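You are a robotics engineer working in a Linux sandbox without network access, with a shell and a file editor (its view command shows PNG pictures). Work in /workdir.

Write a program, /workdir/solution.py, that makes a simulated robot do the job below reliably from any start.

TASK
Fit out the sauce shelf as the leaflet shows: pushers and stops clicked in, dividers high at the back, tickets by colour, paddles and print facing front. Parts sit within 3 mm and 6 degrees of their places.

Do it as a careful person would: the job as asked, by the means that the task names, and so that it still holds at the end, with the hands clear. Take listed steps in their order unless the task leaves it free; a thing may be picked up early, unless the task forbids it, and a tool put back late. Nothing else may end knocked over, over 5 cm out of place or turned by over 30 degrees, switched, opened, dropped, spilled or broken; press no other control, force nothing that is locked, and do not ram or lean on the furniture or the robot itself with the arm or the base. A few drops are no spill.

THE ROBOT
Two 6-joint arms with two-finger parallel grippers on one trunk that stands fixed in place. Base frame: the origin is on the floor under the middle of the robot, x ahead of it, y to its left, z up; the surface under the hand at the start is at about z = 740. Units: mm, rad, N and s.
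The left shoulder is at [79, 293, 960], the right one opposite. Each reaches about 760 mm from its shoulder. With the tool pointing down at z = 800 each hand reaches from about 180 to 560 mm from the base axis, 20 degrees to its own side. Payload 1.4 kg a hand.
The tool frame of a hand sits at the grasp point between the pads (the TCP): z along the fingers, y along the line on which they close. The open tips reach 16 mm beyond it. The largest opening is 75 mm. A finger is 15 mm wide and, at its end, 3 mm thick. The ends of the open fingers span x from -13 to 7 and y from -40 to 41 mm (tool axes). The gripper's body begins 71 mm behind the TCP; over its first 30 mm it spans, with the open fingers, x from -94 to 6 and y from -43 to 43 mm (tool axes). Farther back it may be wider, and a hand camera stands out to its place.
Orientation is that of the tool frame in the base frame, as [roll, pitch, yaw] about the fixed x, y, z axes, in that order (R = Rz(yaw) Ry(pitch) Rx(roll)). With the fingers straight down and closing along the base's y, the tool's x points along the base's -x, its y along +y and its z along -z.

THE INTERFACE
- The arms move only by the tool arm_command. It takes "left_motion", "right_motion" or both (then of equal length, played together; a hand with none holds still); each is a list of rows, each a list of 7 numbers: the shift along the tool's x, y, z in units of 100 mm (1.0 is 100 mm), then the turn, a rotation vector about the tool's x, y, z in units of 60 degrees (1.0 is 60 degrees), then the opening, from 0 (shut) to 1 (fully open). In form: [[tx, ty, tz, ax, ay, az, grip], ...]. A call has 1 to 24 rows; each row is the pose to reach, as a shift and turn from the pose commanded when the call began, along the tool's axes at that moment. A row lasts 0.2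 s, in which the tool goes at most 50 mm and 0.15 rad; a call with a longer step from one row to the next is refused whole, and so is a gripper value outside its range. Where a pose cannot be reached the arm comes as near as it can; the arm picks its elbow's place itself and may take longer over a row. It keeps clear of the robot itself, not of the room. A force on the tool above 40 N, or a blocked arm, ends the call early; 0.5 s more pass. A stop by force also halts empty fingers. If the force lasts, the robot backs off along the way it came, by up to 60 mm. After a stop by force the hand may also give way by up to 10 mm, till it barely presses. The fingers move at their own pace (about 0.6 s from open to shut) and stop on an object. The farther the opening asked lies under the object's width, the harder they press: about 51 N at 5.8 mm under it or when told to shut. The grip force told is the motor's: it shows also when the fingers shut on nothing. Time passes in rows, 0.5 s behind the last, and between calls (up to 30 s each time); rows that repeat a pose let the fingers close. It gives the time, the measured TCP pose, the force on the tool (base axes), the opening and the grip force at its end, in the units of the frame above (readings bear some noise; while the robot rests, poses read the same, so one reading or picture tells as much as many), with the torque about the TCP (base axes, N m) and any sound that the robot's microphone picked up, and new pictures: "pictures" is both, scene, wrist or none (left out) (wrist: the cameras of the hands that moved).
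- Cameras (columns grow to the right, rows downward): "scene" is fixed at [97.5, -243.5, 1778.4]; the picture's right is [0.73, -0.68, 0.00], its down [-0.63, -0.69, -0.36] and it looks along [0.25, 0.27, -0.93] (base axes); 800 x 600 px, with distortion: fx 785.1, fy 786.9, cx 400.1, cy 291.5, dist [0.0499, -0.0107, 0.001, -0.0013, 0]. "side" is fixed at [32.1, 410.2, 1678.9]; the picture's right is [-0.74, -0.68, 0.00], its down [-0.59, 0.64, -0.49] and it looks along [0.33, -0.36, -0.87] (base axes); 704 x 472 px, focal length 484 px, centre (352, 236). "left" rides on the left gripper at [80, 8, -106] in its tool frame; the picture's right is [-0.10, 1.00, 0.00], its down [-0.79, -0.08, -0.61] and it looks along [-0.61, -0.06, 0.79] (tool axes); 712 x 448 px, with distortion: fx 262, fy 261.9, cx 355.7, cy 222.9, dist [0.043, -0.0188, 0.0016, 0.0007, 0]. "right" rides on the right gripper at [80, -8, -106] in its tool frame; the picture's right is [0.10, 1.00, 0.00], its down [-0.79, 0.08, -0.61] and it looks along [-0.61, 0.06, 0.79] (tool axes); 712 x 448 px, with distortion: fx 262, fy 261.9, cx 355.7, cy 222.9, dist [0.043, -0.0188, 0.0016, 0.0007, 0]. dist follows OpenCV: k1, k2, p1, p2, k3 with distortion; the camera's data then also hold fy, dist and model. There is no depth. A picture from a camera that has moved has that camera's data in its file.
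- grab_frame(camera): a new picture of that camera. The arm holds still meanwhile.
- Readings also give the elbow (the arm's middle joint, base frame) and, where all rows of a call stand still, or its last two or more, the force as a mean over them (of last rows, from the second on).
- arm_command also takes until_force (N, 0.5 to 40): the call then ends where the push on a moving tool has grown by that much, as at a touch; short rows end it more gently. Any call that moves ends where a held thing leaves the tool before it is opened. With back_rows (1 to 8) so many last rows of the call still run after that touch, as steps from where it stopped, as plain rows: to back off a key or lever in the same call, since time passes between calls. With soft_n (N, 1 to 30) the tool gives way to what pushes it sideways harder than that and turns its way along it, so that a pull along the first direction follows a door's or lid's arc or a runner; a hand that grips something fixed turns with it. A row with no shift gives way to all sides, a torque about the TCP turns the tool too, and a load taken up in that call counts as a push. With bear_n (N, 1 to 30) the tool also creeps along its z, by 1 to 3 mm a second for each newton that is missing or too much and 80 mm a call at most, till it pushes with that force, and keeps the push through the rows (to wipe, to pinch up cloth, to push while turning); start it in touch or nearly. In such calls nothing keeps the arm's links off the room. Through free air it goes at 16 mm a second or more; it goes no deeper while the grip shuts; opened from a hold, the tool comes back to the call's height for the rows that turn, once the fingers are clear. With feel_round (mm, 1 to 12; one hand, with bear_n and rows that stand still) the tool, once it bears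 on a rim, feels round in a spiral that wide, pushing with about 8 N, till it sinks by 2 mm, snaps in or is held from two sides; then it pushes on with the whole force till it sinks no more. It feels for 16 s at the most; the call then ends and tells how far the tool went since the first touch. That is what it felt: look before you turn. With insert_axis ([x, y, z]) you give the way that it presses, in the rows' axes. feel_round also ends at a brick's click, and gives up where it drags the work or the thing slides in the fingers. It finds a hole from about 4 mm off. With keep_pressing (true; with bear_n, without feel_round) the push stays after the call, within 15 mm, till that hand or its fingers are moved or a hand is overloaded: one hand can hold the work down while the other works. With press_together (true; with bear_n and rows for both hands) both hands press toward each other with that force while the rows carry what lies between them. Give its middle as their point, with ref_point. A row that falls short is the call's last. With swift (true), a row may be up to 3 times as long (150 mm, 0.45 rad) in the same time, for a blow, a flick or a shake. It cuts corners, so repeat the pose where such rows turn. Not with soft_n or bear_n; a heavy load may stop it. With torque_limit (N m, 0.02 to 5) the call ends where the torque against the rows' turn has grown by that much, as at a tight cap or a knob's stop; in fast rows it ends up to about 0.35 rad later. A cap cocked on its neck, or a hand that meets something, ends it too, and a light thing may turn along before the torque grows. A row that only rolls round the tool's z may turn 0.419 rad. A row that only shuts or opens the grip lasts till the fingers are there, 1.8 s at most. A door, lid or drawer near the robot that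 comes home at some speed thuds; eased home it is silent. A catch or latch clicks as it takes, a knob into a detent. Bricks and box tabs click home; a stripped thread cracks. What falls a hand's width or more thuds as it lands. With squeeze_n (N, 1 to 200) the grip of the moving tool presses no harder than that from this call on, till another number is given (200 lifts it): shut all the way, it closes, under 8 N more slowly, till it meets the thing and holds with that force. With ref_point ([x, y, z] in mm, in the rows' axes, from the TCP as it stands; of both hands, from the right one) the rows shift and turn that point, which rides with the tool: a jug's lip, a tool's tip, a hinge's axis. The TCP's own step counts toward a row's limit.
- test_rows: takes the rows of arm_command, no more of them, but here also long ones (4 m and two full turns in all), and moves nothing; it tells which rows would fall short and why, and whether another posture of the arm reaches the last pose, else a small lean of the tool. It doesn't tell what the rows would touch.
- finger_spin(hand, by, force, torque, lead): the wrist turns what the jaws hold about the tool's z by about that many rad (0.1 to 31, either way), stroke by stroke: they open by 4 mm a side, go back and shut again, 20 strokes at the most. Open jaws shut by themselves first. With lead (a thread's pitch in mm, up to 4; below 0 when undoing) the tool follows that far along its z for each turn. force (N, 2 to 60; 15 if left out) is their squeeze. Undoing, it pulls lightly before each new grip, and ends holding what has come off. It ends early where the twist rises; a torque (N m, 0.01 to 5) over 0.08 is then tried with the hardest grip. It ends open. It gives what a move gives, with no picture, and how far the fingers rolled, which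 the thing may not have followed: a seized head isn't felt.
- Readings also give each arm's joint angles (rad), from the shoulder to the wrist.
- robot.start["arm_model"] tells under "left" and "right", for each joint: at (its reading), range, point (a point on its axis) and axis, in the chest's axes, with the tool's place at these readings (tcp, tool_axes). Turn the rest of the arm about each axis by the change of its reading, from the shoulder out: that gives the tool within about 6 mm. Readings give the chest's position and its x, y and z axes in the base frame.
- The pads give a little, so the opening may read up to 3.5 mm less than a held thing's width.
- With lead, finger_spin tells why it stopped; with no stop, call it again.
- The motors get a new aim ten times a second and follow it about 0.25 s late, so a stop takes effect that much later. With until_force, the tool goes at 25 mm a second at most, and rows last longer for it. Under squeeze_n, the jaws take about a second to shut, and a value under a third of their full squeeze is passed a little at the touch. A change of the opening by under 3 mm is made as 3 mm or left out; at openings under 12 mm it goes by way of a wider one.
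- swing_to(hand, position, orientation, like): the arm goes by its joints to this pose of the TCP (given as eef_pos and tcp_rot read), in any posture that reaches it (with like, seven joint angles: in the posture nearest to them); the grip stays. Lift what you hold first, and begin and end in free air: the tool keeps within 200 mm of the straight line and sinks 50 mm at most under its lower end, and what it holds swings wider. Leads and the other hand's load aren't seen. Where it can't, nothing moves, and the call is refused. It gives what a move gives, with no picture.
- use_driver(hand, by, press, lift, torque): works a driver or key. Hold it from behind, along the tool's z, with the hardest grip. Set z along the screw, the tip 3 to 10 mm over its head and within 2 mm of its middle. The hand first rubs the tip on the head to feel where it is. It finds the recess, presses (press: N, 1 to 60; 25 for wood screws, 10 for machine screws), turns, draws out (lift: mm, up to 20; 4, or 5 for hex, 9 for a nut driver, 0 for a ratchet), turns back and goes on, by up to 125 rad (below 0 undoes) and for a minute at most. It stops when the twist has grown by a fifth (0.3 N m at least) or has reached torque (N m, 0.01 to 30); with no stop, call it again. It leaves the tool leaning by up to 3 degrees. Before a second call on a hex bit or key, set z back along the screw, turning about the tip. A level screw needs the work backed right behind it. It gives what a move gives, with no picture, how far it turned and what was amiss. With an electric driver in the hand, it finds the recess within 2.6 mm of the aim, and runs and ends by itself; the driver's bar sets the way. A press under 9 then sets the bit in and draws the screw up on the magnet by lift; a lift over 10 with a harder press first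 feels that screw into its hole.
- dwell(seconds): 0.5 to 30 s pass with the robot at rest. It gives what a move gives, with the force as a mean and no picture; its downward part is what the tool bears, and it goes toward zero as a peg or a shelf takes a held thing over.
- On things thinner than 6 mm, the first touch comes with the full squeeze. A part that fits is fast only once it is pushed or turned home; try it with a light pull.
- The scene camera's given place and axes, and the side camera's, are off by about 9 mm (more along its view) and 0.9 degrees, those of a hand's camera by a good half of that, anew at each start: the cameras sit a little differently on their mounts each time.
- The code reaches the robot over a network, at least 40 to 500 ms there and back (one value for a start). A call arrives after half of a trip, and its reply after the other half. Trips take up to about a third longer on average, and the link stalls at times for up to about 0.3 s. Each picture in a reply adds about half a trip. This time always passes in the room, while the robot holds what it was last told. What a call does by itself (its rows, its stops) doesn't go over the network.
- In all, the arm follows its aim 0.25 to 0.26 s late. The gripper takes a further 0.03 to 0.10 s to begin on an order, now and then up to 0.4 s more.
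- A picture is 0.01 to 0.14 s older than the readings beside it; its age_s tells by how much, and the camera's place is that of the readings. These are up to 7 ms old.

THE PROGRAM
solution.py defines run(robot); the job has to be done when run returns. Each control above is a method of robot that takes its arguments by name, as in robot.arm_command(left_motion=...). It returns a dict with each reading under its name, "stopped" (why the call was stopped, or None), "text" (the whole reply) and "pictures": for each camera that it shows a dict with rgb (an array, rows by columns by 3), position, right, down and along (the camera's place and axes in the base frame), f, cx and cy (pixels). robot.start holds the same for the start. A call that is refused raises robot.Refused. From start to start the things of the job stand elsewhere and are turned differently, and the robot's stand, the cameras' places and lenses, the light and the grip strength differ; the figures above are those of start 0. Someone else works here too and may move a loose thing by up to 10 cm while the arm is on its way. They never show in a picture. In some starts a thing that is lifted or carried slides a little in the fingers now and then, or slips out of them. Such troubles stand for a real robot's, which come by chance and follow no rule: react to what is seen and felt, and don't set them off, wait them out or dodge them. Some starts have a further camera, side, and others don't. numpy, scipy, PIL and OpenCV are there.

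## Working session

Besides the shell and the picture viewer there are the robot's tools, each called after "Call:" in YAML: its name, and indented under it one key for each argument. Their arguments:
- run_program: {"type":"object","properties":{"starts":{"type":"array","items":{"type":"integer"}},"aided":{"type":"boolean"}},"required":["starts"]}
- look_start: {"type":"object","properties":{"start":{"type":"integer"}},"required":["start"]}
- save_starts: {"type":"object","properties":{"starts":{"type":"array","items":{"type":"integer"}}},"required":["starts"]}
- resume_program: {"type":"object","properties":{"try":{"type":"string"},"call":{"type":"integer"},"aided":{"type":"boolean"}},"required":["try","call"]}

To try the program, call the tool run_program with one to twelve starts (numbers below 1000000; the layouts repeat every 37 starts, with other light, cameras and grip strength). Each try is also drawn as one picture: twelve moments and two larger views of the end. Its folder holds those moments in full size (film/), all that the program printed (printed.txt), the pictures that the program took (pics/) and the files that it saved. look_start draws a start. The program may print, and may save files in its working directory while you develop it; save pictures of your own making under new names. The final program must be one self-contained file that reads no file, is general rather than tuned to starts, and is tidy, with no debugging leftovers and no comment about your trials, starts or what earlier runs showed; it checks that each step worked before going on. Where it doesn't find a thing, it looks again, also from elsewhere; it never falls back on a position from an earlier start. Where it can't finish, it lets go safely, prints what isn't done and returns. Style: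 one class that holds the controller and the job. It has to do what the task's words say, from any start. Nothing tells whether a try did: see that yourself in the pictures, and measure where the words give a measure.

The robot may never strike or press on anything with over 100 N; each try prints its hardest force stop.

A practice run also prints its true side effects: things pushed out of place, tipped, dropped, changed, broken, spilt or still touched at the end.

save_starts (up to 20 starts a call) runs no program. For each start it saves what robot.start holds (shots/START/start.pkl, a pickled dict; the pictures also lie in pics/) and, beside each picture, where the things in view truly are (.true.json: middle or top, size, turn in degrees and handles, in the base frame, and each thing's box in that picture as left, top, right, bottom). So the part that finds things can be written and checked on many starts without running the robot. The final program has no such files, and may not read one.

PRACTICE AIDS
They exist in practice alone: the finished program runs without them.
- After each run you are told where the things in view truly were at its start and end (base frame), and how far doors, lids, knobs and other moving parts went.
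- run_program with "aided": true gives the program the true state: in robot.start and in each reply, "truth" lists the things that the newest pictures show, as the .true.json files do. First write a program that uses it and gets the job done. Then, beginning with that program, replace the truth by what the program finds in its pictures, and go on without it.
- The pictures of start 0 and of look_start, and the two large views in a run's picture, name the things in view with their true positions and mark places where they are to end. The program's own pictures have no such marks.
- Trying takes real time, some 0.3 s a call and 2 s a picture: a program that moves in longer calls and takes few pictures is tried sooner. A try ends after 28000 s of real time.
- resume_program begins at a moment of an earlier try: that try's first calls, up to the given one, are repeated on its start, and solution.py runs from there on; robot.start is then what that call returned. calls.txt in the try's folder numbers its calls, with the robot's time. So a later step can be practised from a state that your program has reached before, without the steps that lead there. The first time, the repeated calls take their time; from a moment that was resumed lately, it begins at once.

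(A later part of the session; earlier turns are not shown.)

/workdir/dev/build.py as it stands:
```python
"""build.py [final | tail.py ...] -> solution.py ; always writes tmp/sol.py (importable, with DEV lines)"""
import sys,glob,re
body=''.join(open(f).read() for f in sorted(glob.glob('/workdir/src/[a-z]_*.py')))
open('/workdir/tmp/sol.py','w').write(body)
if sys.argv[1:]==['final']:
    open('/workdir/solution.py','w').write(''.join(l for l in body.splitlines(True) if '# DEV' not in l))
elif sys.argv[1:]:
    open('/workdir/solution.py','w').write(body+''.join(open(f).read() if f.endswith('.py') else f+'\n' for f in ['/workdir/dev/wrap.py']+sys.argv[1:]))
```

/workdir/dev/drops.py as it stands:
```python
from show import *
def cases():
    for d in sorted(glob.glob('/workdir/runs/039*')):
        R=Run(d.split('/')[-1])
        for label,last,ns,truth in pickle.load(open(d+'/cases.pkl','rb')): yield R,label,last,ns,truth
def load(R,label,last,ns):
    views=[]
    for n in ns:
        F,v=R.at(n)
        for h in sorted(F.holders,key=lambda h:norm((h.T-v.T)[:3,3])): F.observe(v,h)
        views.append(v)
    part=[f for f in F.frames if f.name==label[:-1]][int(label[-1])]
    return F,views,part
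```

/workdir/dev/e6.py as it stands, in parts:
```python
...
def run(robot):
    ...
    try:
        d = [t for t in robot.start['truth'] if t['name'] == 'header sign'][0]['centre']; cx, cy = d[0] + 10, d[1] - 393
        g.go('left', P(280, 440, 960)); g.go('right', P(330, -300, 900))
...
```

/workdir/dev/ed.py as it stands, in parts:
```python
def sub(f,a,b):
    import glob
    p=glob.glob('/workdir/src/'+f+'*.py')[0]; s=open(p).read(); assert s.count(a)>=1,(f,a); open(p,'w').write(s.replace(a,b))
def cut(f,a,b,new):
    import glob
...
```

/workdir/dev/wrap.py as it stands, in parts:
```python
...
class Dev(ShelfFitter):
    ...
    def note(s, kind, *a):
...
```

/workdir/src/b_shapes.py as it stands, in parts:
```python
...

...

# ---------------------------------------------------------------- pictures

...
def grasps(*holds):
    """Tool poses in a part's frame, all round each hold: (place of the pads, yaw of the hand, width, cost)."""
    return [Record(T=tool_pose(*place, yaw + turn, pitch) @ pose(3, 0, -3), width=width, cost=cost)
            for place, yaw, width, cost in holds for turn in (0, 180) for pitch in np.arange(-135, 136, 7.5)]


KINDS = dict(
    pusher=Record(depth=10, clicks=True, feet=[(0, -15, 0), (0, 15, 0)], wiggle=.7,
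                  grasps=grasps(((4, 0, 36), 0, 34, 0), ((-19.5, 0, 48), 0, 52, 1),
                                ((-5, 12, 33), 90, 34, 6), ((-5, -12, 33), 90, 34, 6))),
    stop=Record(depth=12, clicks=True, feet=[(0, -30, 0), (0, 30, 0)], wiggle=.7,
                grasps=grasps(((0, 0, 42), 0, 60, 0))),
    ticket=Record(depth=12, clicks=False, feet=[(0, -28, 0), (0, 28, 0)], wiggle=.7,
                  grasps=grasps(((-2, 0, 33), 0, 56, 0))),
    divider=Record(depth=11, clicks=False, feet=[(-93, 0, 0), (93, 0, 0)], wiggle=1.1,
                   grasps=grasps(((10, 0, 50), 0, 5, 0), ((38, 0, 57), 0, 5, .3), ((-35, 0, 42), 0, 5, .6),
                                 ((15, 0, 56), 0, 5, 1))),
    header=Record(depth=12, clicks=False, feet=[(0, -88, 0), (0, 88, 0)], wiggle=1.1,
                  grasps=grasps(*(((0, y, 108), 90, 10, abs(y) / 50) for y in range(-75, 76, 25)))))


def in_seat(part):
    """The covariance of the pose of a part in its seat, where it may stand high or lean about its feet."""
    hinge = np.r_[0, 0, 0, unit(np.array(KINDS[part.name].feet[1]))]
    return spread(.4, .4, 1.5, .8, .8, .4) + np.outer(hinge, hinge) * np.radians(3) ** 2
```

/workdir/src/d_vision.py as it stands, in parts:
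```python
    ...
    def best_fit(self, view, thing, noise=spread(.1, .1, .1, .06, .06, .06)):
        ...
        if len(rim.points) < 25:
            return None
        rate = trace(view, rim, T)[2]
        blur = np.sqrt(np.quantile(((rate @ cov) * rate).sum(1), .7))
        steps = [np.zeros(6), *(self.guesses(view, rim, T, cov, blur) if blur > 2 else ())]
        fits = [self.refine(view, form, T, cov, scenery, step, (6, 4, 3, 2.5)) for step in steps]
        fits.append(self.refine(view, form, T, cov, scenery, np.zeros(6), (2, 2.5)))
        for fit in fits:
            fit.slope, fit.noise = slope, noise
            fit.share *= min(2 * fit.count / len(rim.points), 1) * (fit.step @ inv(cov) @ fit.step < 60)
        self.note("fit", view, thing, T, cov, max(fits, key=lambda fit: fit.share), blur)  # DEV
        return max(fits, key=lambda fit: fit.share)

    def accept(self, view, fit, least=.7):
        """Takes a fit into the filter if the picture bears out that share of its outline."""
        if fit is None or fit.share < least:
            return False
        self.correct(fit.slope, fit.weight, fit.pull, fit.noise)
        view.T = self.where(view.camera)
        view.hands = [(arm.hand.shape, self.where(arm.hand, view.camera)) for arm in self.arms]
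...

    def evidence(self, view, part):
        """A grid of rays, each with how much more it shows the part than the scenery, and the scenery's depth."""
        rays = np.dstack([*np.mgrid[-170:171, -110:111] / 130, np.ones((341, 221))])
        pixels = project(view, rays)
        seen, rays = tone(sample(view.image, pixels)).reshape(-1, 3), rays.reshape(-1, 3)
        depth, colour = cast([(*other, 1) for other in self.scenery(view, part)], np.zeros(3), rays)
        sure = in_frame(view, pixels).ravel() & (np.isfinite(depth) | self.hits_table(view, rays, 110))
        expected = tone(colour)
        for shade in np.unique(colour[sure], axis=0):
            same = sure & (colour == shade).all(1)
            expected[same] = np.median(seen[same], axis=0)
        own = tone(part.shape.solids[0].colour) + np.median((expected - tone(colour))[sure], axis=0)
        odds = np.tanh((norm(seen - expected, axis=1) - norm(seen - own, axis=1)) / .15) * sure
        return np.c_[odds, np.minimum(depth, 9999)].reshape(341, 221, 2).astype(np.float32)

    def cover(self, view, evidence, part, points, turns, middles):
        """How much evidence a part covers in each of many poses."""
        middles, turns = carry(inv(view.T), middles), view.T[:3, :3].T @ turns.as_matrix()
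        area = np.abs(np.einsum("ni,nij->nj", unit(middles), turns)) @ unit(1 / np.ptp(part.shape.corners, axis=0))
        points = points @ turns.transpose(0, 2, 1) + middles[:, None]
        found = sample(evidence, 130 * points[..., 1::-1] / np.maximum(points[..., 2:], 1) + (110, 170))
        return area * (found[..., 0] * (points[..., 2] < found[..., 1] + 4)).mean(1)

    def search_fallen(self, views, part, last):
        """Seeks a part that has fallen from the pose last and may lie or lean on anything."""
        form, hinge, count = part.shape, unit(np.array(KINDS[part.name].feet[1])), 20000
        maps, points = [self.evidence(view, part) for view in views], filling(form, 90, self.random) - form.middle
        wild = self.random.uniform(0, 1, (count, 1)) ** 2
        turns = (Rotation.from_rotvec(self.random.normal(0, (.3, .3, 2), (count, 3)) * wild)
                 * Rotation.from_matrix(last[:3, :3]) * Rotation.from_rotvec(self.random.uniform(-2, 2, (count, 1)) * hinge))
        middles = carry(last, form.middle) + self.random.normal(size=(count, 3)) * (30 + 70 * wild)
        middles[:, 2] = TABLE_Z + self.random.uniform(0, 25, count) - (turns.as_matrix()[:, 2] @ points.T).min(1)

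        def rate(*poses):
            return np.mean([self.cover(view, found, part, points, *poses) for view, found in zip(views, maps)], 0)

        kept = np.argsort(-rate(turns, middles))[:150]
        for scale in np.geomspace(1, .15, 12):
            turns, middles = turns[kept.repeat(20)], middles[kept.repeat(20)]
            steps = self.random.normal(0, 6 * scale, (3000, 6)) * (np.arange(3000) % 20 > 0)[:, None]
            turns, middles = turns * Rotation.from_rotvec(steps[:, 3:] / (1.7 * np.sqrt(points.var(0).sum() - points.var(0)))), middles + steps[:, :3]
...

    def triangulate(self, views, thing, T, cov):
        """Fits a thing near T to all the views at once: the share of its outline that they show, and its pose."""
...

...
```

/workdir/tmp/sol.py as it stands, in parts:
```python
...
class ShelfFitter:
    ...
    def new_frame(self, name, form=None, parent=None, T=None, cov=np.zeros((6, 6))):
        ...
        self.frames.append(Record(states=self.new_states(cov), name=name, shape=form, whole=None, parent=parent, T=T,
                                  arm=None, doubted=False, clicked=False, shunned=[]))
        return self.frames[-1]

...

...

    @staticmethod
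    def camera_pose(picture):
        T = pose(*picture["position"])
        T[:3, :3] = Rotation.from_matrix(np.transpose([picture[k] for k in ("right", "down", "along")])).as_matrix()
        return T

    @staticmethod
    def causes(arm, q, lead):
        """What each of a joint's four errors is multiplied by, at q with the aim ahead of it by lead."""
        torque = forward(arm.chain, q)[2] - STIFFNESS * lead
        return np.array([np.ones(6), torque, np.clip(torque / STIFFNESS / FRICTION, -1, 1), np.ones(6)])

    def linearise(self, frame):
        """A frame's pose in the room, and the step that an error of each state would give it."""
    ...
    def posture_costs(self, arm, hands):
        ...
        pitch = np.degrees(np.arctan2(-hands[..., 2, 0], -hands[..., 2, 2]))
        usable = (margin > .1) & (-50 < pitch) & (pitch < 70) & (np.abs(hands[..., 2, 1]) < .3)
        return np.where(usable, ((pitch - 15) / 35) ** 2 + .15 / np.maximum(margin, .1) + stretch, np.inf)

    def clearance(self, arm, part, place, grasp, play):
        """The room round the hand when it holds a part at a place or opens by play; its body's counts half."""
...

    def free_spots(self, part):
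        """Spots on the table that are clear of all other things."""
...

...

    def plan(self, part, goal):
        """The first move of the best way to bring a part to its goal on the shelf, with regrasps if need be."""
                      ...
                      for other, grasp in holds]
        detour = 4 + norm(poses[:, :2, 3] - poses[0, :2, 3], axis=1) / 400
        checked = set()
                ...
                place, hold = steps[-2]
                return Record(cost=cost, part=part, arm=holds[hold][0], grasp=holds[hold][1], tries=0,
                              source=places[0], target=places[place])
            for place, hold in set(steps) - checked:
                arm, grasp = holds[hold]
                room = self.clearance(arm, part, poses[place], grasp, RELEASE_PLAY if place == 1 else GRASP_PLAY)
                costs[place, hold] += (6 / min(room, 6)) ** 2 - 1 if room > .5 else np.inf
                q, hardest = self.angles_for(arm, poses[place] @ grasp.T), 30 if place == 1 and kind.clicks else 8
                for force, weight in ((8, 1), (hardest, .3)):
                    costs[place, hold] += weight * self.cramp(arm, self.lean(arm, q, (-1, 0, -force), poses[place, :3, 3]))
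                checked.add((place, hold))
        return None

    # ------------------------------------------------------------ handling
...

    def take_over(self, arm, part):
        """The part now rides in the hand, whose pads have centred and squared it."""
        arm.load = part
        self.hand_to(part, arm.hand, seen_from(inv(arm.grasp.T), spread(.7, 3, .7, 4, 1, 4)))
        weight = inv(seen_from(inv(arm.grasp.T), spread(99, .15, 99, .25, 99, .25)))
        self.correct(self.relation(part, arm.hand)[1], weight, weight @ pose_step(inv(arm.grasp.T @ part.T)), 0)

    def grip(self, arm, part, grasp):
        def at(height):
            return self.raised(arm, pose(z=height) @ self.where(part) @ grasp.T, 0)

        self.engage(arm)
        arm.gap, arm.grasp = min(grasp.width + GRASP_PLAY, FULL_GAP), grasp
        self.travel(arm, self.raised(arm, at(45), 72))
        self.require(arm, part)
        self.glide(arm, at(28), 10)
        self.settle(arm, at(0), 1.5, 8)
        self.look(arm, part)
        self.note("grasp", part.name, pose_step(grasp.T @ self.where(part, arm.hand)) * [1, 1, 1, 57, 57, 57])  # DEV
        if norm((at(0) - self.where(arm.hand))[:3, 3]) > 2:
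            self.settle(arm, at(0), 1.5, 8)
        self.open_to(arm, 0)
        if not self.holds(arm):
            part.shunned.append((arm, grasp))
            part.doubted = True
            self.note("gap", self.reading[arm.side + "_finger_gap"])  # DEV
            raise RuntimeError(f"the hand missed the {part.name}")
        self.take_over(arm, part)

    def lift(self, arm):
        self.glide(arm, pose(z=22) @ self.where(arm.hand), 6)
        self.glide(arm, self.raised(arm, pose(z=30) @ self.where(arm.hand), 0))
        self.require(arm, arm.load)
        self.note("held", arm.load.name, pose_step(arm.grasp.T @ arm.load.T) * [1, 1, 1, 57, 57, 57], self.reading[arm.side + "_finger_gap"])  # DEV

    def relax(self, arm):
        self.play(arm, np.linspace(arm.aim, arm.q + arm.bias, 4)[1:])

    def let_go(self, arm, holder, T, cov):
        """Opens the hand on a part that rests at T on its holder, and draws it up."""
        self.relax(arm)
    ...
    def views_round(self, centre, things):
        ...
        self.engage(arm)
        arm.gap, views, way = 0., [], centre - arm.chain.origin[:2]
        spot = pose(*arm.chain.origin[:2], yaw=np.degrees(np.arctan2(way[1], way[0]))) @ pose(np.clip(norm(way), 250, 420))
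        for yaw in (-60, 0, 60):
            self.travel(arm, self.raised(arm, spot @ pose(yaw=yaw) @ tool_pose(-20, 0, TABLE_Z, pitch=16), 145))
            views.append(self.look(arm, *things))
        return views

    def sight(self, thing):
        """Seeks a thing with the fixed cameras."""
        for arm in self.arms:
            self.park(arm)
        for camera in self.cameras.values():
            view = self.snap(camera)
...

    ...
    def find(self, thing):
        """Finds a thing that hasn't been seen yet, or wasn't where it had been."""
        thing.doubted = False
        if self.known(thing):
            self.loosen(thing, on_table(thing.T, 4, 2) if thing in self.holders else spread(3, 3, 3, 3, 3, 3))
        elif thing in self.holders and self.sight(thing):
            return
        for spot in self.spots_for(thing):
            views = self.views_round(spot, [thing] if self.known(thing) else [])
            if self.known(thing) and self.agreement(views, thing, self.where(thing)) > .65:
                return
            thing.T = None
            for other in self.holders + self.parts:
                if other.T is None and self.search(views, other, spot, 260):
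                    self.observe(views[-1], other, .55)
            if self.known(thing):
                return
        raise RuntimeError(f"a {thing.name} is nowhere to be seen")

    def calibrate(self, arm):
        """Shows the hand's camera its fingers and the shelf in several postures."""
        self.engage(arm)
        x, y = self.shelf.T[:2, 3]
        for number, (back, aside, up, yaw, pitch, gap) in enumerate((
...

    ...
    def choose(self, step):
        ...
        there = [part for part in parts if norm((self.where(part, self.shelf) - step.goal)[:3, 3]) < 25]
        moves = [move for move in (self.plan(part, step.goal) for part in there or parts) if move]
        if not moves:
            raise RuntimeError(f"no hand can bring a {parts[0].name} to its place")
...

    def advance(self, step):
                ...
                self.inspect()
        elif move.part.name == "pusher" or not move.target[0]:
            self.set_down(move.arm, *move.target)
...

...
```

View /workdir/tmp/a.png

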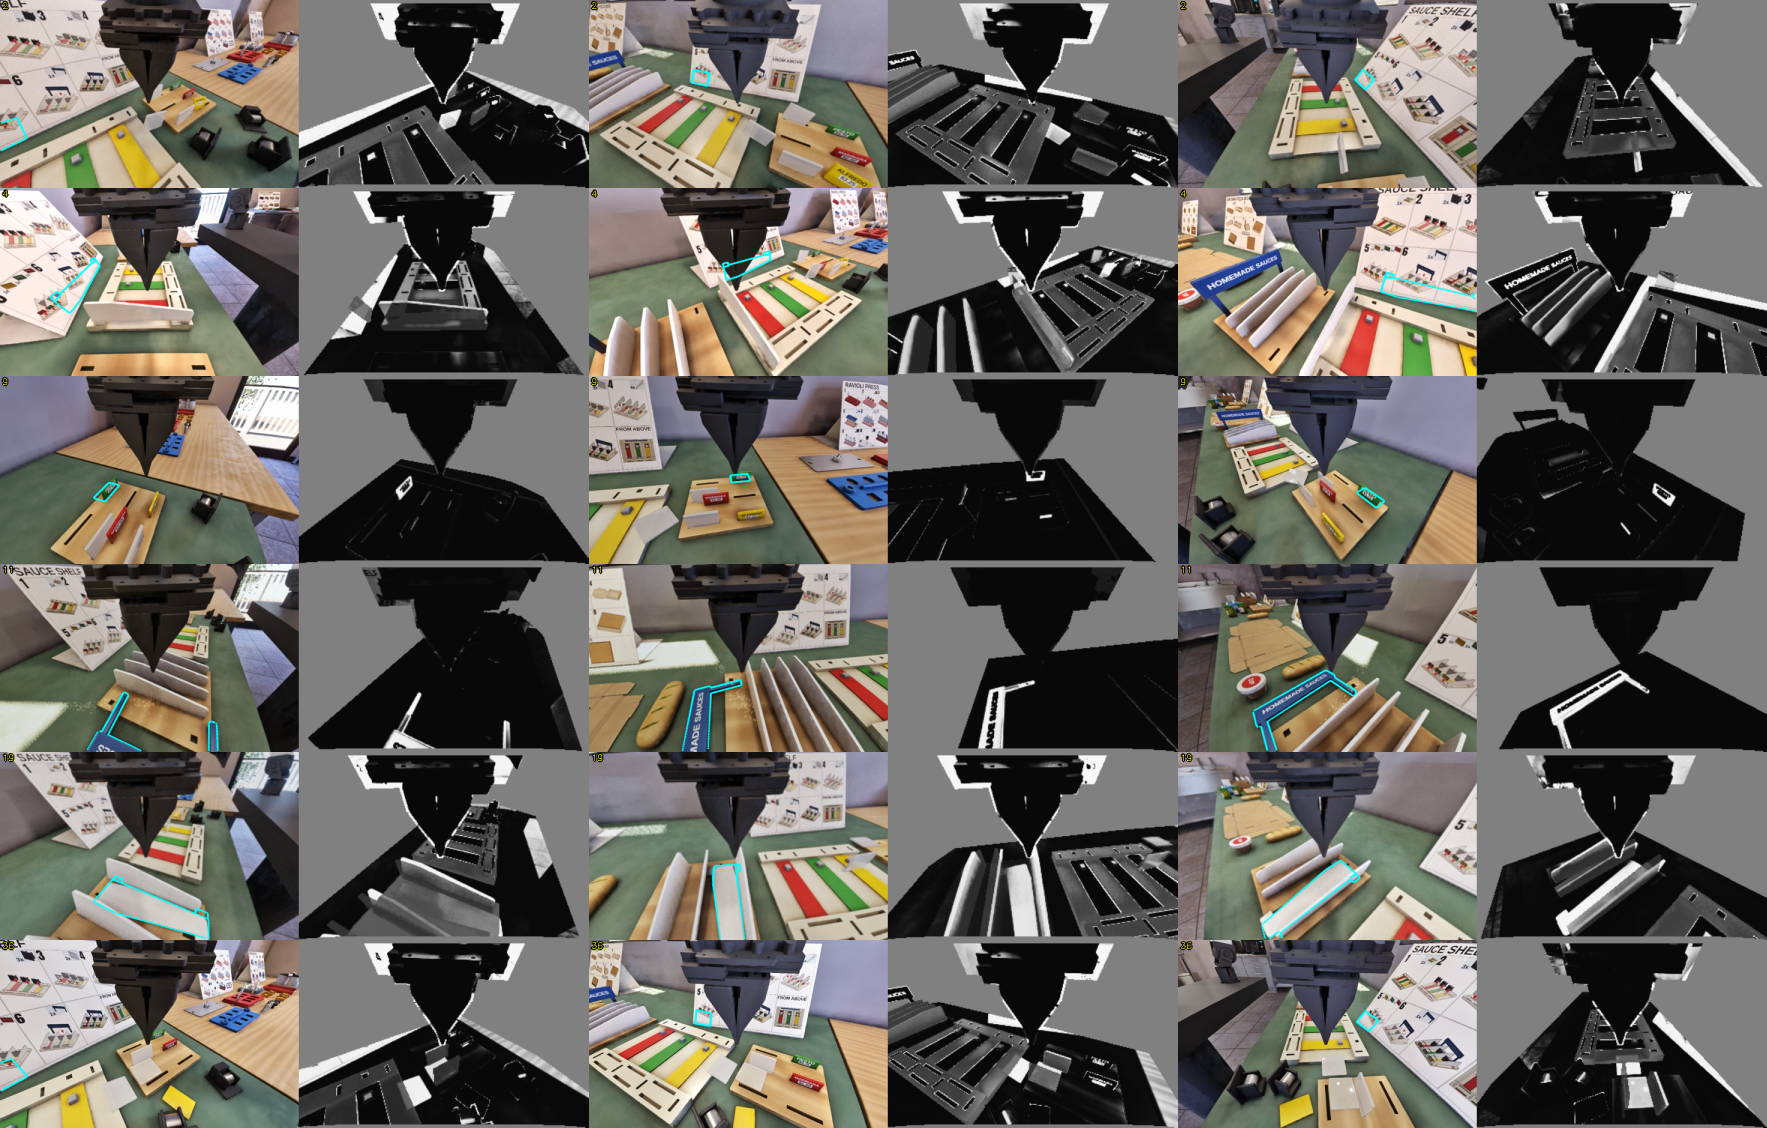

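```bash
cd /workdir && export OMP_NUM_THREADS=1 && python - <<'E'
import sys; sys.path.insert(0,'dev')
from ed import *
cut('d','    def evidence(self','    def triangulate','''    def evidence(self, view, part):
        """A grid of rays, each with how much more it shows the part than the scenery, and the scenery's depth."""
        rays = np.dstack([*np.mgrid[-170:171, -110:111] / 130, np.ones((341, 221))])
        pixels = project(view, rays)
        seen, rays = tone(sample(view.image, pixels)).reshape(-1, 3), rays.reshape(-1, 3)
        depth, colour = cast([(*other, 1) for other in self.scenery(view, part)], np.zeros(3), rays)
        sure = in_frame(view, pixels).ravel() & (np.isfinite(depth) | self.hits_table(view, rays, 50))
        expected = tone(colour)
        for shade in np.unique(colour[sure], axis=0):
            same = sure & (colour == shade).all(1)
            expected[same] = np.median(seen[same], axis=0)
        own = tone(part.shape.solids[0].colour) + np.median((expected - tone(colour))[sure], axis=0)
        if part.name in ("ticket", "header"):
            sure = in_frame(view, pixels).ravel()
        odds = np.tanh((norm(seen - expected, axis=1) - norm(seen - own, axis=1)) / .15).clip(-.7) * sure
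        odds = cv2.morphologyEx(odds.reshape(341, 221), cv2.MORPH_CLOSE, np.ones((5, 5)))
        return np.dstack([odds, depth.clip(0, 9999).reshape(odds.shape)]).astype(np.float32)

    def cover(self, view, evidence, points, turns, middles):
        """How much evidence a part, given by points round its middle, covers in each of many poses."""
        middles, turns = carry(inv(view.T), middles), view.T[:3, :3].T @ turns.as_matrix()
        area = np.abs(np.einsum("ni,nij->nj", unit(middles), turns)) @ unit(1 / points.std(0))
        points = points @ turns.transpose(0, 2, 1) + middles[:, None]
        found = sample(evidence, 130 * points[..., 1::-1] / np.maximum(points[..., 2:], 1) + (110, 170))
        return area * (found[..., 0] * (points[..., 2] < found[..., 1] + 4)).mean(1)

    def landings(self, views, part, last):
        """Poses in which a part that fell from the pose last explains the views: (score, pose), best first."""
        form, hinge, count = part.shape, unit(np.array(KINDS[part.name].feet[1])), 30000
        maps, points = [self.evidence(view, part) for view in views], filling(form, 90, self.random) - form.middle

        def rate(*poses):
            return np.mean([self.cover(view, found, points, *poses) for view, found in zip(views, maps)], 0)

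        wild = self.random.uniform(0, 1, (count, 1)) ** 2
        turns = (Rotation.from_rotvec(self.random.normal(0, (.3, .3, 2), (count, 3)) * wild)
                 * Rotation.from_matrix(last[:3, :3]) * Rotation.from_rotvec(self.random.normal(0, 1.2, (count, 1)) * hinge))
        middles = carry(last, form.middle) + self.random.normal(size=(count, 3)) * (25 + 75 * wild)
        middles[:, 2] = TABLE_Z + self.random.uniform(0, 25, count) - (turns.as_matrix()[:, 2] @ points.T).min(1)
        order = np.argsort(-rate(turns, middles))
        cells = np.c_[middles[:, :2] // 25, turns.as_matrix()[:, 2, 2].round()][order]
        kept = order[np.sort(np.unique(cells, axis=0, return_index=True)[1])[:80]]
        levers = 1.7 * np.sqrt(points.var(0).sum() - points.var(0))
        for scale in np.geomspace(6, .7, 20):
            steps = self.random.normal(0, scale, (2400, 6)) * (np.arange(2400) % 30 > 0)[:, None]
            turns = turns[kept.repeat(30)] * Rotation.from_rotvec(steps[:, 3:] / levers)
            middles = middles[kept.repeat(30)] + steps[:, :3]
            scores = rate(turns, middles)
            kept = scores.reshape(80, 30).argmax(1) + 30 * np.arange(80)
        self.maps = maps  # DEV
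        return [(scores[k], pose(*middles[k]) @ step_pose(np.r_[0, 0, 0, turns[k].as_rotvec()]) @ pose(*-form.middle))
                for k in kept[np.argsort(-scores[kept])]]

    def search_fallen(self, views, part, last):
        return [(score, *self.triangulate(views, part, T, spread(4, 4, 4, 6, 6, 6)))
                for score, T in distinct(self.landings(views, part, last), part, 20, .5)]

''')
E
python dev/build.py; cd dev; python fallen.py a > ../tmp/o1 2>&1 & python fallen.py b > ../tmp/o2 2>&1; wait; cat ../tmp/o1 ../tmp/o2 | cut -d'|' -f1,2
```

```text
0 stop2 3s 0.56 0.95 3/16:164 f9 | 0.56 0.95 3/16:16 f5 
1 ticket2 3s 0.69 0.99 3/25:156 f17 | 0.67 0.99 3/25:24 f4 
2 stop1 3s 0.36 0.98 3/15:165 f51 | 0.36 0.97 3/15:14 f38 
3 ticket0 2s 0.20 0.97 3/0:178 f2 | 0.20 0.61 3/0:8 f5 
4 divider0 3s 0.09 0.50 46/0:37 f30 | 0.07 0.44 30/0:40 f46 
5 header0 3s 0.42 0.92 3/142:143 f110 | 0.37 0.58 81/142:46 f37 
6 stop1 2s 0.49 0.92 11/0:179 f3 | 0.46 0.90 11/0:0 f3 
7 ticket0 3s 0.40 0.97 11/0:179 f2 | 0.40 0.86 11/0:2 f2 
8 stop2 3s 0.60 0.94 9/99:99 f31 | 0.55 0.95 9/99:98 f31 
9 ticket1 2s 0.45 0.98 13/0:180 f2 | 0.41 0.99 13/0:0 f2 
10 divider0 3s 0.15 0.67 7/0:8 f8 | 0.13 0.67 28/0:2 f23 
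11 header0 3s 0.37 0.74 8/100:100 f23 | 0.35 0.74 8/100:100 f23 
12 divider1 3s 0.41 0.92 8/90:89 f9 | 0.34 0.81 15/90:80 f15 
13 stop1 3s 0.23 0.92 5/180:1 f107 | 0.22 0.87 5/180:178 f106 
14 ticket2 3s 0.50 1.00 6/90:89 f24 | 0.49 1.00 6/90:93 f45 
15 stop2 2s 0.68 1.00 6/90:90 f5 | 0.65 1.00 5/90:91 f57 
16 ticket1 2s 0.32 0.98 6/14:12 f2 | 0.30 0.98 6/14:168 f8 
17 divider0 2s 0.30 0.00 275/0:137 f287 | 0.30 0.00 288/0:148 f282 
18 header0 2s 0.00 0.00 923/90:86 f115 | 0.00 0.00 932/90:90 f105 
19 divider1 3s 0.19 0.85 5/13:13 f21 | 0.16 0.39 37/13:23 f52 
20 stop2 4s 0.38 0.98 7/106:106 f17 | 0.35 0.98 7/106:74 f68 
21 ticket1 3s 0.57 1.00 6/90:91 f8 | 0.57 1.00 7/90:93 f38 
22 stop0 2s 0.22 0.00 256/14:81 f244 | 0.22 0.00 320/106:133 f342 
23 ticket0 3s 0.84 0.99 7/90:91 f4 | 0.84 0.98 7/90:94 f36 
24 divider0 3s 0.35 0.00 170/0:52 f235 | 0.34 0.00 170/0:40 f213 
25 header0 3s 0.39 0.90 8/4:4 f30 | 0.25 0.40 31/4:4 f56 
26 divider1 3s 0.33 0.52 10/0:15 f10 | 0.33 0.48 10/0:160 f16 
27 stop1 2s 0.76 1.00 6/87:92 f53 | 0.73 1.00 6/87:88 f23 
28 ticket1 3s 0.23 1.00 7/0:179 f3 | 0.23 1.00 7/0:2 f3 
29 stop2 3s 0.67 1.00 7/91:90 f13 | 0.67 1.00 7/91:90 f13 
30 ticket0 3s 0.33 0.97 7/10:172 f4 | 0.30 0.98 7/10:7 f1 
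31 divider0 3s 0.16 0.73 9/0:11 f12 | 0.11 0.51 95/0:12 f86 
32 header0 3s 0.45 0.94 7/4:4 f44 | 0.35 0.30 16/4:19 f64 
33 divider1 3s 0.45 0.86 8/116:114 f20 | 0.44 0.59 9/116:68 f79 
34 stop0 3s 0.36 0.94 2/0:180 f3 | 0.34 0.94 2/0:0 f3 
35 ticket2 3s 0.75 1.00 2/90:89 f71 | 0.75 1.00 2/90:92 f80 
36 stop2 3s 0.56 0.94 1/74:105 f78 | 0.55 0.52 7/74:69 f87 
37 ticket1 3s 0.10 0.95 2/8:172 f4 | 0.09 0.93 2/8:8 f1 
38 divider0 3s 0.74 0.92 2/99:99 f4 | 0.75 0.46 3/99:87 f72 
39 divider1 3s 0.26 0.91 2/0:0 f13 | 0.25 0.00 241/0:40 f228 
```

```bash
cd /workdir && export OMP_NUM_THREADS=1 && python - <<'E'
import sys; sys.path.insert(0,'dev')
from ed import *
# ---- vision
sub('d','''    def landings(self, views, part, last):
        """Poses in which a part that fell from the pose last explains the views: (score, pose), best first."""''','''    def landings(self, views, part, last, centre):
        """Poses near centre in which a part that fell from the pose last explains the views, with their scores."""''')
sub('d','''        def rate(*poses):
            return np.mean([self.cover(view, found, points, *poses) for view, found in zip(views, maps)], 0)
''','''        def rate(turns, middles):
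            covers = [self.cover(view, found, points, turns, middles) for view, found in zip(views, maps)]
            return np.mean(covers, 0) - (norm(middles[:, :2] - centre, axis=1) / 400) ** 2
''')
sub('d',"middles = carry(last, form.middle) + self.random","middles = np.r_[centre, 0] + self.random")
cut('d','    def search_fallen','    def triangulate','''    def search_fallen(self, views, part, last, centre):
        """Seeks a part that has fallen from the pose last and may now lie or lean on anything."""
        best = 0, None
        for score, T in distinct(self.landings(views, part, last, centre), part, 20, .5):
            share, T = self.triangulate(views, part, T, spread(4, 4, 4, 6, 6, 6))
            self.note("try", part, T, score, share)  # DEV
            if share > .7 and share + score / 2 > best[0]:
                best = share + score / 2, T
        if best[0]:
            self.put(part, None, best[1] @ self.way_round(views, part, best[1], last), spread(2, 2, 2, 2, 2, 2))
            self.observe(views[-1], part)

    def way_round(self, views, part, T, last):
        """The half turn, if any, that a stop's or ticket's outline leaves open, judged by its print and last pose."""
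        def odds(turn):
            U = T @ turn
            prior = U[2, 2] * last[2, 2] + .2 * U[:3, 1] @ last[:3, 1] - norm((U - last)[:2, 3]) / 60
            return prior + sum(5 * self.lettering(view, part, inv(view.T) @ U) for view in views)

        if part.name not in ("stop", "ticket"):
            return np.eye(4)
        upside_down = pose(z=part.shape.corners[:, 2].max(), roll=180)
        return max([np.eye(4), pose(yaw=180), upside_down, upside_down @ pose(yaw=180)], key=odds)

    def lettering(self, view, part, T):
        """Positive if there is print where a ticket at T has its name, negative if not, zero if that is hidden."""
        rays = carry(T, list(itertools.product([-2.5], range(-16, 17), range(27, 33))))
        depth, _ = cast([(*other, 2) for other in self.scenery(view, part)], np.zeros(3), rays)
        pixels = project(view, rays)
        pixels = pixels[(depth > .995) & in_frame(view, pixels)]
        if part.name != "ticket" or len(pixels) < 50 or unit(rays[0]) @ T[:3, 0] < .3:
            return 0.
        return np.tanh(norm(sample(view.image, pixels[None])[0].std(0)) / 30) - .5

''')
# ---- grasps
sub('b','''    return [Record(T=tool_pose(*place, yaw + turn, pitch) @ pose(3, 0, -3), width=width, cost=cost)
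            for place, yaw, width, cost in holds for turn in (0, 180) for pitch in np.arange(-135, 136, 7.5)]
''','''    return [Record(T=tool_pose(*place, yaw + turn, pitch) @ pose(3, 0, -3), width=width, cost=cost, by_tips=False)
            for place, yaw, width, cost in holds for turn in (0, 180) for pitch in np.arange(-135, 136, 7.5)]


def nips(facing, *holds):
    """Tool poses that come at a plate's faces and take its edges by the fingertips: (place, spin, width) each."""
    return [Record(T=pose(*place, facing + side, 90) @ pose(yaw=spin + turn, z=-abs(tilt) / 8)
                   @ pose(pitch=tilt) @ pose(1.4, 0, -14.5), width=width, cost=abs(tilt) / 10, by_tips=True)
            for place, spin, width in holds for side in (0, 180) for turn in (0, 180) for tilt in range(-30, 31, 15)]
''')
cut('b','KINDS = dict(','def in_seat','''KINDS = dict(
    pusher=Record(depth=10, clicks=True, feet=[(0, -15, 0), (0, 15, 0)], wiggle=.7, nips=[],
                  grasps=grasps(((4, 0, 36), 0, 34, 0), ((-19.5, 0, 48), 0, 52, 1),
                                ((-5, 12, 33), 90, 34, 6), ((-5, -12, 33), 90, 34, 6))),
    stop=Record(depth=12, clicks=True, feet=[(0, -30, 0), (0, 30, 0)], wiggle=.7,
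                grasps=grasps(((0, 0, 42), 0, 60, 0)),
                nips=nips(0, ((0, 0, 12), 0, 60), *(((0, y, 26), 90, 52) for y in (-16, 0, 16)))),
    ticket=Record(depth=12, clicks=False, feet=[(0, -28, 0), (0, 28, 0)], wiggle=.7,
                  grasps=grasps(((-2, 0, 33), 0, 56, 0)),
                  nips=nips(0, ((0, 0, 7), 0, 56), *(((0, y, 18), 90, 36) for y in (-14, 0, 14)))),
    divider=Record(depth=11, clicks=False, feet=[(-93, 0, 0), (93, 0, 0)], wiggle=1.1,
                   grasps=grasps(((10, 0, 50), 0, 5, 0), ((38, 0, 57), 0, 5, .3), ((-35, 0, 42), 0, 5, .6),
                                 ((15, 0, 56), 0, 5, 1)),
                   nips=nips(90, ((68, 0, 39.5), 90, 57), ((10, 0, 36.3), 90, 50.6), ((-45, 0, 31.4), 90, 40.8))),
    header=Record(depth=12, clicks=False, feet=[(0, -88, 0), (0, 88, 0)], wiggle=1.1,
                  grasps=grasps(*(((0, y, 108), 90, 10, abs(y) / 50) for y in range(-75, 76, 25))),
                  nips=nips(0, *(((0, y, 99.5), 90, 41) for y in (-50, 0, 50)))))


''')
# ---- planning
cut('f','        usable = (margin > .1)','    def clearance','''        usable = (margin > .1) & (-50 < pitch) & (pitch < 70) & (hands[..., 2, 2] < -.25)
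        tilt = ((pitch - 15) / 35) ** 2 + 2 * hands[..., 2, 1] ** 2
        return np.where(usable, tilt + .15 / np.maximum(margin, .1) + stretch, np.inf)

    def hold_costs(self, part, grasps, poses):
        """Each arm paired with each grasp, and what these holds cost with the part in each of the poses."""
        holds, hands = list(itertools.product(self.arms, grasps)), poses[:, None] @ np.array([g.T for g in grasps])
        costs = np.hstack([self.posture_costs(arm, hands) for arm in self.arms]) + [grasp.cost for _, grasp in holds]
        for arm, shunned in part.shunned:
            costs += [3 * (other is arm and norm(pose_step(inv(shunned.T) @ grasp.T) * [1, 1, 1, 60, 60, 60]) < 20)
                      for other, grasp in holds]
        return holds, costs

''')
cut('f','    def plan(self','        detour = 4','''    def meetings(self, part, giver, grasp):
        """Poses in the air in which one hand can offer a part, and what each hold of the other hand costs there."""
        hands = np.array([pose(400, y, TABLE_Z + 230, pitch=-pitch, roll=-giver.sense * roll) @ tool_pose(0, 0, 0, yaw)
                          for y in (-90, 0, 90) for pitch in (0, 25, 50) for roll in (10, 30, 50, 70)
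                          for yaw in range(0, 360, 15)])
        poses = hands @ inv(grasp)
        holds, costs = self.hold_costs(part, KINDS[part.name].grasps, poses)
        costs += self.posture_costs(giver, hands)[:, None] + [np.inf if arm is giver else 0 for arm, _ in holds]
        apart = giver.sense * (poses[:, 1] @ np.transpose([g.T[:, 2] for _, g in holds]) - hands[:, 1, 2:3])
        return poses, costs + np.where(apart > .7, 4 / np.maximum(apart, .7) ** 2, np.inf)

    def plan(self, part, goal, giver=None, giving=None):
        """The first move of the best way to bring a part to its goal, from where it is or out of a giver's grasp."""
        places = [(part.parent, part.T), (self.shelf, goal), *self.rests(part)]
        poses = np.array([self.where(holder) @ T if holder else T for holder, T in places])
        kind = KINDS[part.name]
        holds, costs = self.hold_costs(part, kind.grasps, poses)
        if giver:
            meetings, meeting_costs = self.meetings(part, giver, giving.T)
            costs[0] = meeting_costs.min(0)
''')
cut('f','''                return Record(cost=cost, part=part''','''                q, hardest''','''                return Record(cost=cost, part=part, arm=holds[hold][0], grasp=holds[hold][1], tries=0,
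                              source=places[place if giver else 0], target=places[place],
                              meeting=meetings[meeting_costs[:, hold].argmin()] if giver else None)
            for place, hold in set(steps) - checked:
                checked.add((place, hold))
                arm, grasp = holds[hold]
                if giver and place == 0:
                    costs[place, hold] += tightness(self.hands_apart(part, (giver, giving), (arm, grasp)))
                    continue
                play = RELEASE_PLAY if place == 1 else GRASP_PLAY
                costs[place, hold] += tightness(self.clearance(arm, part, poses[place], grasp, play))
''')
cut('f','''                checked.add((place, hold))
        return None''',None,'''        return None

    def plan_pick(self, part, goal):
        """A move that picks a fallen part up so that the other hand can take it over and bring it to its goal."""
        kind, place, moves = KINDS[part.name], self.where(part), []
        holds, (costs,) = self.hold_costs(part, kind.nips + kind.grasps[::3], place[None])
        for hold in np.flatnonzero(np.isfinite(costs)):
            arm, grasp = holds[hold]
            costs[hold] += tightness(self.clearance(arm, part, place, grasp, GRASP_PLAY))
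        for hold in np.argsort(costs)[:min(np.isfinite(costs).sum(), 16)]:
            arm, grasp = holds[hold]
            sequel = self.plan(part, goal, arm, grasp)
            if sequel:
                moves.append(Record(cost=8 + costs[hold] + sequel.cost, part=part, arm=arm, grasp=grasp, tries=0,
                                    source=(part.parent, part.T), target=(self.other(arm).hand, None)))
        return min(moves, key=lambda move: move.cost, default=None)

''')
sub('f','''    def free_spots''','''    @staticmethod
    def hands_apart(part, *holds):
        """The room between two hands that hold a part, and between them and the part when they open."""
        rooms = []
        for (arm, grasp), (other, other_grasp) in itertools.permutations(holds):
            opened = [*hand_shape(grasp.width + GRASP_PLAY, arm.sense).solids, arm.housing]
            shut, T = hand_shape(other_grasp.width, other.sense), inv(grasp.T) @ other_grasp.T
            rooms += [separation(opened, part.shape, inv(grasp.T)), separation(opened, shut, T),
                      separation(hand_shape(grasp.width, arm.sense).traced, shut, T),
                      distance(opened, carry(T, other.housing.corners)) / 2]
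        return min(rooms)

    def free_spots''')
sub('b','''# ---------------------------------------------------------------- pictures''','''def tightness(room):
    """The cost of working with so little room."""
    return (6 / min(room, 6)) ** 2 - 1 if room > .5 else np.inf


# ---------------------------------------------------------------- pictures''')
# ---- handling
cut('g','    def take_over','    def lift','''    def take_over(self, arm, part):
        """The part now rides in the hand, whose pads have centred it and, unless it is at their tips, squared it."""
        arm.load, T, slack = part, inv(arm.grasp.T), 3 if arm.grasp.by_tips else .25
        self.hand_to(part, arm.hand, seen_from(T, spread(.7, 3, .7, 4, 1, 4)))
        weight = inv(seen_from(T, spread(99, .6 * slack, 99, slack, 99, slack)))
        self.correct(self.relation(part, arm.hand)[1], weight, weight @ pose_step(inv(part.T) @ T), 0)

    def grip(self, arm, part, grasp):
        """Takes a part from above, or head-on out of the other hand."""
        def at(way):
            hand = self.where(part) @ grasp.T
            back = np.array((0, 0, -1)) if self.held(part) else unit(hand[2, :3] * (1, 0, 1))
            return self.raised(arm, hand @ pose(*way * back), 0)

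        arm.gap, arm.grasp = min(grasp.width + GRASP_PLAY, FULL_GAP), grasp
        if self.held(part):
            self.travel(arm, at(110))
            self.glide(arm, at(45))
        else:
            self.engage(arm)
            self.travel(arm, self.raised(arm, at(45), 72))
        self.require(arm, part)
        self.glide(arm, at(28), 10)
        self.settle(arm, at(0), 1.5, 8)
        self.look(arm, part)
        self.note("grasp", part.name, pose_step(grasp.T @ self.where(part, arm.hand)) * [1, 1, 1, 57, 57, 57])  # DEV
        if norm((at(0) - self.where(arm.hand))[:3, 3]) > 2:
            self.settle(arm, at(0), 1.5, 8)
        if grasp.by_tips:
            self.glide(arm, at(-7), 3)
        self.open_to(arm, 0)
        if not self.holds(arm):
            part.shunned.append((arm, grasp))
            part.doubted = not self.held(part)
            self.note("gap", self.reading[arm.side + "_finger_gap"])  # DEV
            raise RuntimeError(f"the hand missed the {part.name}")
        self.take_over(arm, part)

    def hand_over(self, giver, goal):
        """Passes the held part to the other hand, which takes it in a way that serves the goal."""
        part = giver.load
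        move = self.plan(part, goal, giver, Record(T=inv(part.T), width=giver.grasp.width))
        if not move:
            raise RuntimeError(f"the other hand can't take the {part.name} over")
        self.note("move over", move.arm.side, "cost", float(move.cost), move.grasp.T[:3, 3], move.grasp.T[:3, 2], "at", move.meeting[:3, 3], (move.meeting @ inv(part.T))[:3, 2], (move.meeting @ move.grasp.T)[:3, 2], move.target[1] is goal)  # DEV
        self.engage(giver)
        self.travel(giver, move.meeting @ inv(part.T))
        self.require(giver, part)
        self.grip(move.arm, part, move.grasp)
        self.move, giver.load = move, None
        self.open_to(giver, giver.grasp.width + RELEASE_PLAY)
        self.glide(giver, self.where(giver.hand) @ pose(z=-80), 12)
        self.loosen(part, in_hand(part.T, 1, 3))
        self.require(move.arm, part)

''')
# ---- job
cut('h',"        arm.gap, views, way = 0.","    def sight",'''        arm.gap, views, way = 0., [], centre - arm.chain.origin[:2]
        outward = pose(*arm.chain.origin[:2], TABLE_Z, np.degrees(np.arctan2(way[1], way[0])))
        for back, aside in ((95, 160), (185, 0), (95, -160)):
            out = np.clip(norm(way) - back, 150, 350)
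            yaw = np.degrees(np.arctan2(-aside, max(norm(way) - out, 80)))
            pitch = np.degrees(np.arctan2(np.hypot(aside, norm(way) - out), 250)) - 22
            hand = outward @ tool_pose(out, aside, 0, yaw, pitch) @ pose(*-arm.camera.T[:3, 3])
            self.travel(arm, self.raised(arm, hand, 145))
            views.append(self.look(arm, *things))
        return views

''')
cut('h','''        thing.doubted = False
        if self.known(thing):''','    def calibrate','''        thing.doubted = False
        if self.known(thing):
            thing.last = self.where(thing)
            self.loosen(thing, on_table(thing.T, 4, 2) if thing in self.holders else spread(3, 3, 3, 3, 3, 3))
        elif thing in self.holders and self.sight(thing):
            return
        for spot in self.spots_for(thing):
            views = self.views_round(spot, [thing] if self.known(thing) else [])
            if self.known(thing) and self.agreement(views, thing, self.where(thing)) > (.65 if thing in self.holders else .8):
                return
            thing.T = None
            for other in self.holders + self.pushers:
                if other.T is None and self.search(views, other, spot, 260):
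                    self.observe(views[-1], other, .55)
            if thing.T is None and thing in self.parts:
                self.search_fallen(views, thing, spot)
            if self.known(thing):
                return
        raise RuntimeError(f"a {thing.name} is nowhere to be seen")

''')
sub('d',"def search_fallen(self, views, part, last, centre):\n        \"\"\"Seeks a part that has fallen from the pose last and may","def search_fallen(self, views, part, centre):\n        \"\"\"Seeks a part that has fallen near centre and may")
sub('d',"self.landings(views, part, last, centre)","self.landings(views, part, centre)")
sub('d',"def landings(self, views, part, last, centre):\n        \"\"\"Poses near centre in which a part that fell from the pose last","def landings(self, views, part, centre):\n        \"\"\"Poses near centre in which a fallen part")
sub('d',"from_matrix(last[:3, :3])","from_matrix(part.last[:3, :3])")
sub('d',"self.way_round(views, part, best[1], last)","self.way_round(views, part, best[1], part.last)")
sub('c',"arm=None, doubted=False","last=np.eye(4), arm=None, doubted=False")
sub('h',"        moves = [move for move in (self.plan(part, step.goal) for part in there or parts) if move]\n","""        plans = [self.plan(part, step.goal) or self.plan_pick(part, step.goal) for part in there or parts]
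        moves = [move for move in plans if move]
""")
sub('h','''        elif move.part.name == "pusher" or not move.target[0]:''','''        elif move.target[1] is None:
            self.hand_over(move.arm, step.goal)
        elif move.part.name == "pusher" or not move.target[0]:''')
E
python dev/build.py; cat > dev/fallen.py <<'E'
from drops import *
import time
NAME=dict(stop='front stop',divider='lane divider',header='header sign',ticket0='marinara',ticket1='pesto',ticket2='alfredo')
want=[int(a) for a in sys.argv[2:]]; done={}
for k,(R,label,last,ns,truth) in enumerate(cases()):
    if sys.argv[1]=='a' and k>=20 or sys.argv[1]=='b' and k<20: continue
    f='/workdir/tmp/fallen_%d.pkl'%k
    if want and k not in want:
        if os.path.exists(f): done[R.dir,label]=pickle.load(open(f,'rb'))
        continue
    F,views,part=load(R,label,last,ns); part.last=last
    for (d,l),T in done.items():
        if d==R.dir: F.put([f for f in F.frames if f.name==l[:-1]][int(l[-1])],None,T)
    F.notes.clear(); F.search_fallen(views,part,carry(last,part.shape.middle)[:2]); T=part.T; mid=(part.shape.corners.min(0)+part.shape.corners.max(0))/2
    b=max([x[3:] for x in F.notes if x[0]=='try'],key=lambda x:x[0]/2+x[1]); s='%d %s %.2f %.2f '%(k,label,*b)
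    if T is not None:
        c=[(norm(carry(T,mid)-x['centre']),x['tilt'],np.degrees(np.arccos(T[2,2]))) for x in truth if NAME.get(label,NAME.get(label[:-1])) in x['name']]
        s+='%.0f/%.0f:%.0f '%min(c)+'x%s'%T[:3,0].round(0).astype(int)
        if part.name=='ticket': s+=' L'+','.join('%.1f'%F.lettering(v,part,inv(v.T)@T) for v in views)
        goal=[st.goal for st in F.steps if any(p is part for p in st.parts)][-1]; t=time.time()
        m=F.plan(part,goal) or F.plan_pick(part,goal)
        s+=' | '+('%s %.0f %s'%(m.arm.side,m.cost,'over' if m.target[1] is None else 'goal' if m.target[1] is goal else 'rest') if m else 'NO PLAN')+' %.0fs'%(time.time()-t)
    print(s); done[R.dir,label]=T; pickle.dump(T,open(f,'wb'))
E
cd dev; python fallen.py a > ../tmp/o1 2>&1 & python fallen.py b > ../tmp/o2 2>&1; wait; cat ../tmp/o1 ../tmp/o2
```

```text
0 stop2 0.56 0.95 3/16:16 x[1 0 0] | right 5 goal 0s
1 ticket2 0.69 0.99 4/25:25 x[1 0 0] L0.2,0.3,0.3 | right 6 goal 0s
2 stop1 0.35 0.97 3/15:15 x[1 0 0] | right 5 goal 0s
3 ticket0 0.20 0.96 3/0:1 x[1 0 0] L0.3,0.3,0.0 | NO PLAN 0s
4 divider0 0.08 0.46 
5 header0 0.39 0.92 3/142:143 x[ 0 -1 -1] | NO PLAN 0s
6 stop1 0.46 0.92 11/0:1 x[1 0 0] | right 5 goal 0s
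7 ticket0 0.40 0.97 11/0:0 x[1 0 0] L0.3,0.4,0.3 | right 18 goal 0s
8 stop2 0.59 0.94 9/99:100 x[0 0 1] | right 31 over 2s
9 ticket1 0.45 0.98 14/0:0 x[1 0 0] L0.4,0.4,0.4 | right 6 goal 0s
10 divider0 0.15 0.65 
11 header0 0.34 0.74 8/100:100 x[ 0  0 -1] | left 22 over 15s
12 divider1 0.13 0.52 
13 stop1 0.17 0.81 7/180:4 x[1 0 0] | left 5 goal 0s
14 ticket2 0.50 1.00 5/90:89 x[ 0  0 -1] L0.3,0.4,0.4 | NO PLAN 1s
15 stop2 0.68 1.00 6/90:90 x[ 0  0 -1] | right 23 over 4s
16 ticket1 0.32 0.97 6/14:11 x[1 0 0] L0.4,0.4,0.4 | right 6 goal 0s
17 divider0 0.21 0.93 3/0:1 x[1 0 0] | left 5 goal 0s
18 header0 -0.00 0.00 
19 divider1 0.28 0.49 
20 stop2 0.37 0.98 6/106:106 x[ 0  0 -1] | NO PLAN 0s
21 ticket1 0.57 1.00 6/90:91 x[0 0 1] L0.0,0.0,0.0 | right 128 over 0s
22 stop0 0.16 0.81 8/14:13 x[1 0 0] | right 5 goal 0s
23 ticket0 0.84 0.99 7/90:87 x[0 0 1] L0.0,0.0,0.0 | NO PLAN 0s
24 divider0 0.25 0.73 9/0:170 x[1 0 0] | NO PLAN 0s
25 header0 0.39 0.91 8/4:4 x[0 1 0] | NO PLAN 24s
26 divider1 0.09 0.66 
27 stop1 0.75 1.00 6/87:87 x[0 0 1] | right 19 over 4s
28 ticket1 0.24 1.00 7/0:1 x[1 0 0] L0.4,0.4,0.3 | right 5 goal 0s
29 stop2 0.66 1.00 7/91:90 x[ 0  0 -1] | NO PLAN 0s
30 ticket0 0.33 0.97 7/10:9 x[1 0 0] L0.4,0.3,0.3 | right 6 goal 0s
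31 divider0 0.16 0.73 14/0:6 x[1 0 0] | left 4 goal 0s
32 header0 0.43 0.94 7/4:4 x[0 1 0] | left 9 goal 0s
33 divider1 0.45 0.72 9/116:111 x[1 0 0] | NO PLAN 0s
34 stop0 0.36 0.94 2/0:0 x[1 0 0] | right 5 goal 0s
35 ticket2 0.71 1.00 2/90:87 x[0 0 1] L0.0,0.0,0.0 | right 66 over 1s
36 stop2 0.52 0.91 3/74:79 x[0 0 1] | right 39 over 1s
37 ticket1 0.10 0.95 2/8:8 x[1 0 0] L0.4,0.5,0.0 | NO PLAN 0s
38 divider0 0.73 0.92 2/99:99 x[1 0 0] | left 30 over 9s
39 divider1 0.26 0.90 2/0:2 x[1 0 0] | left 5 goal 0s
```

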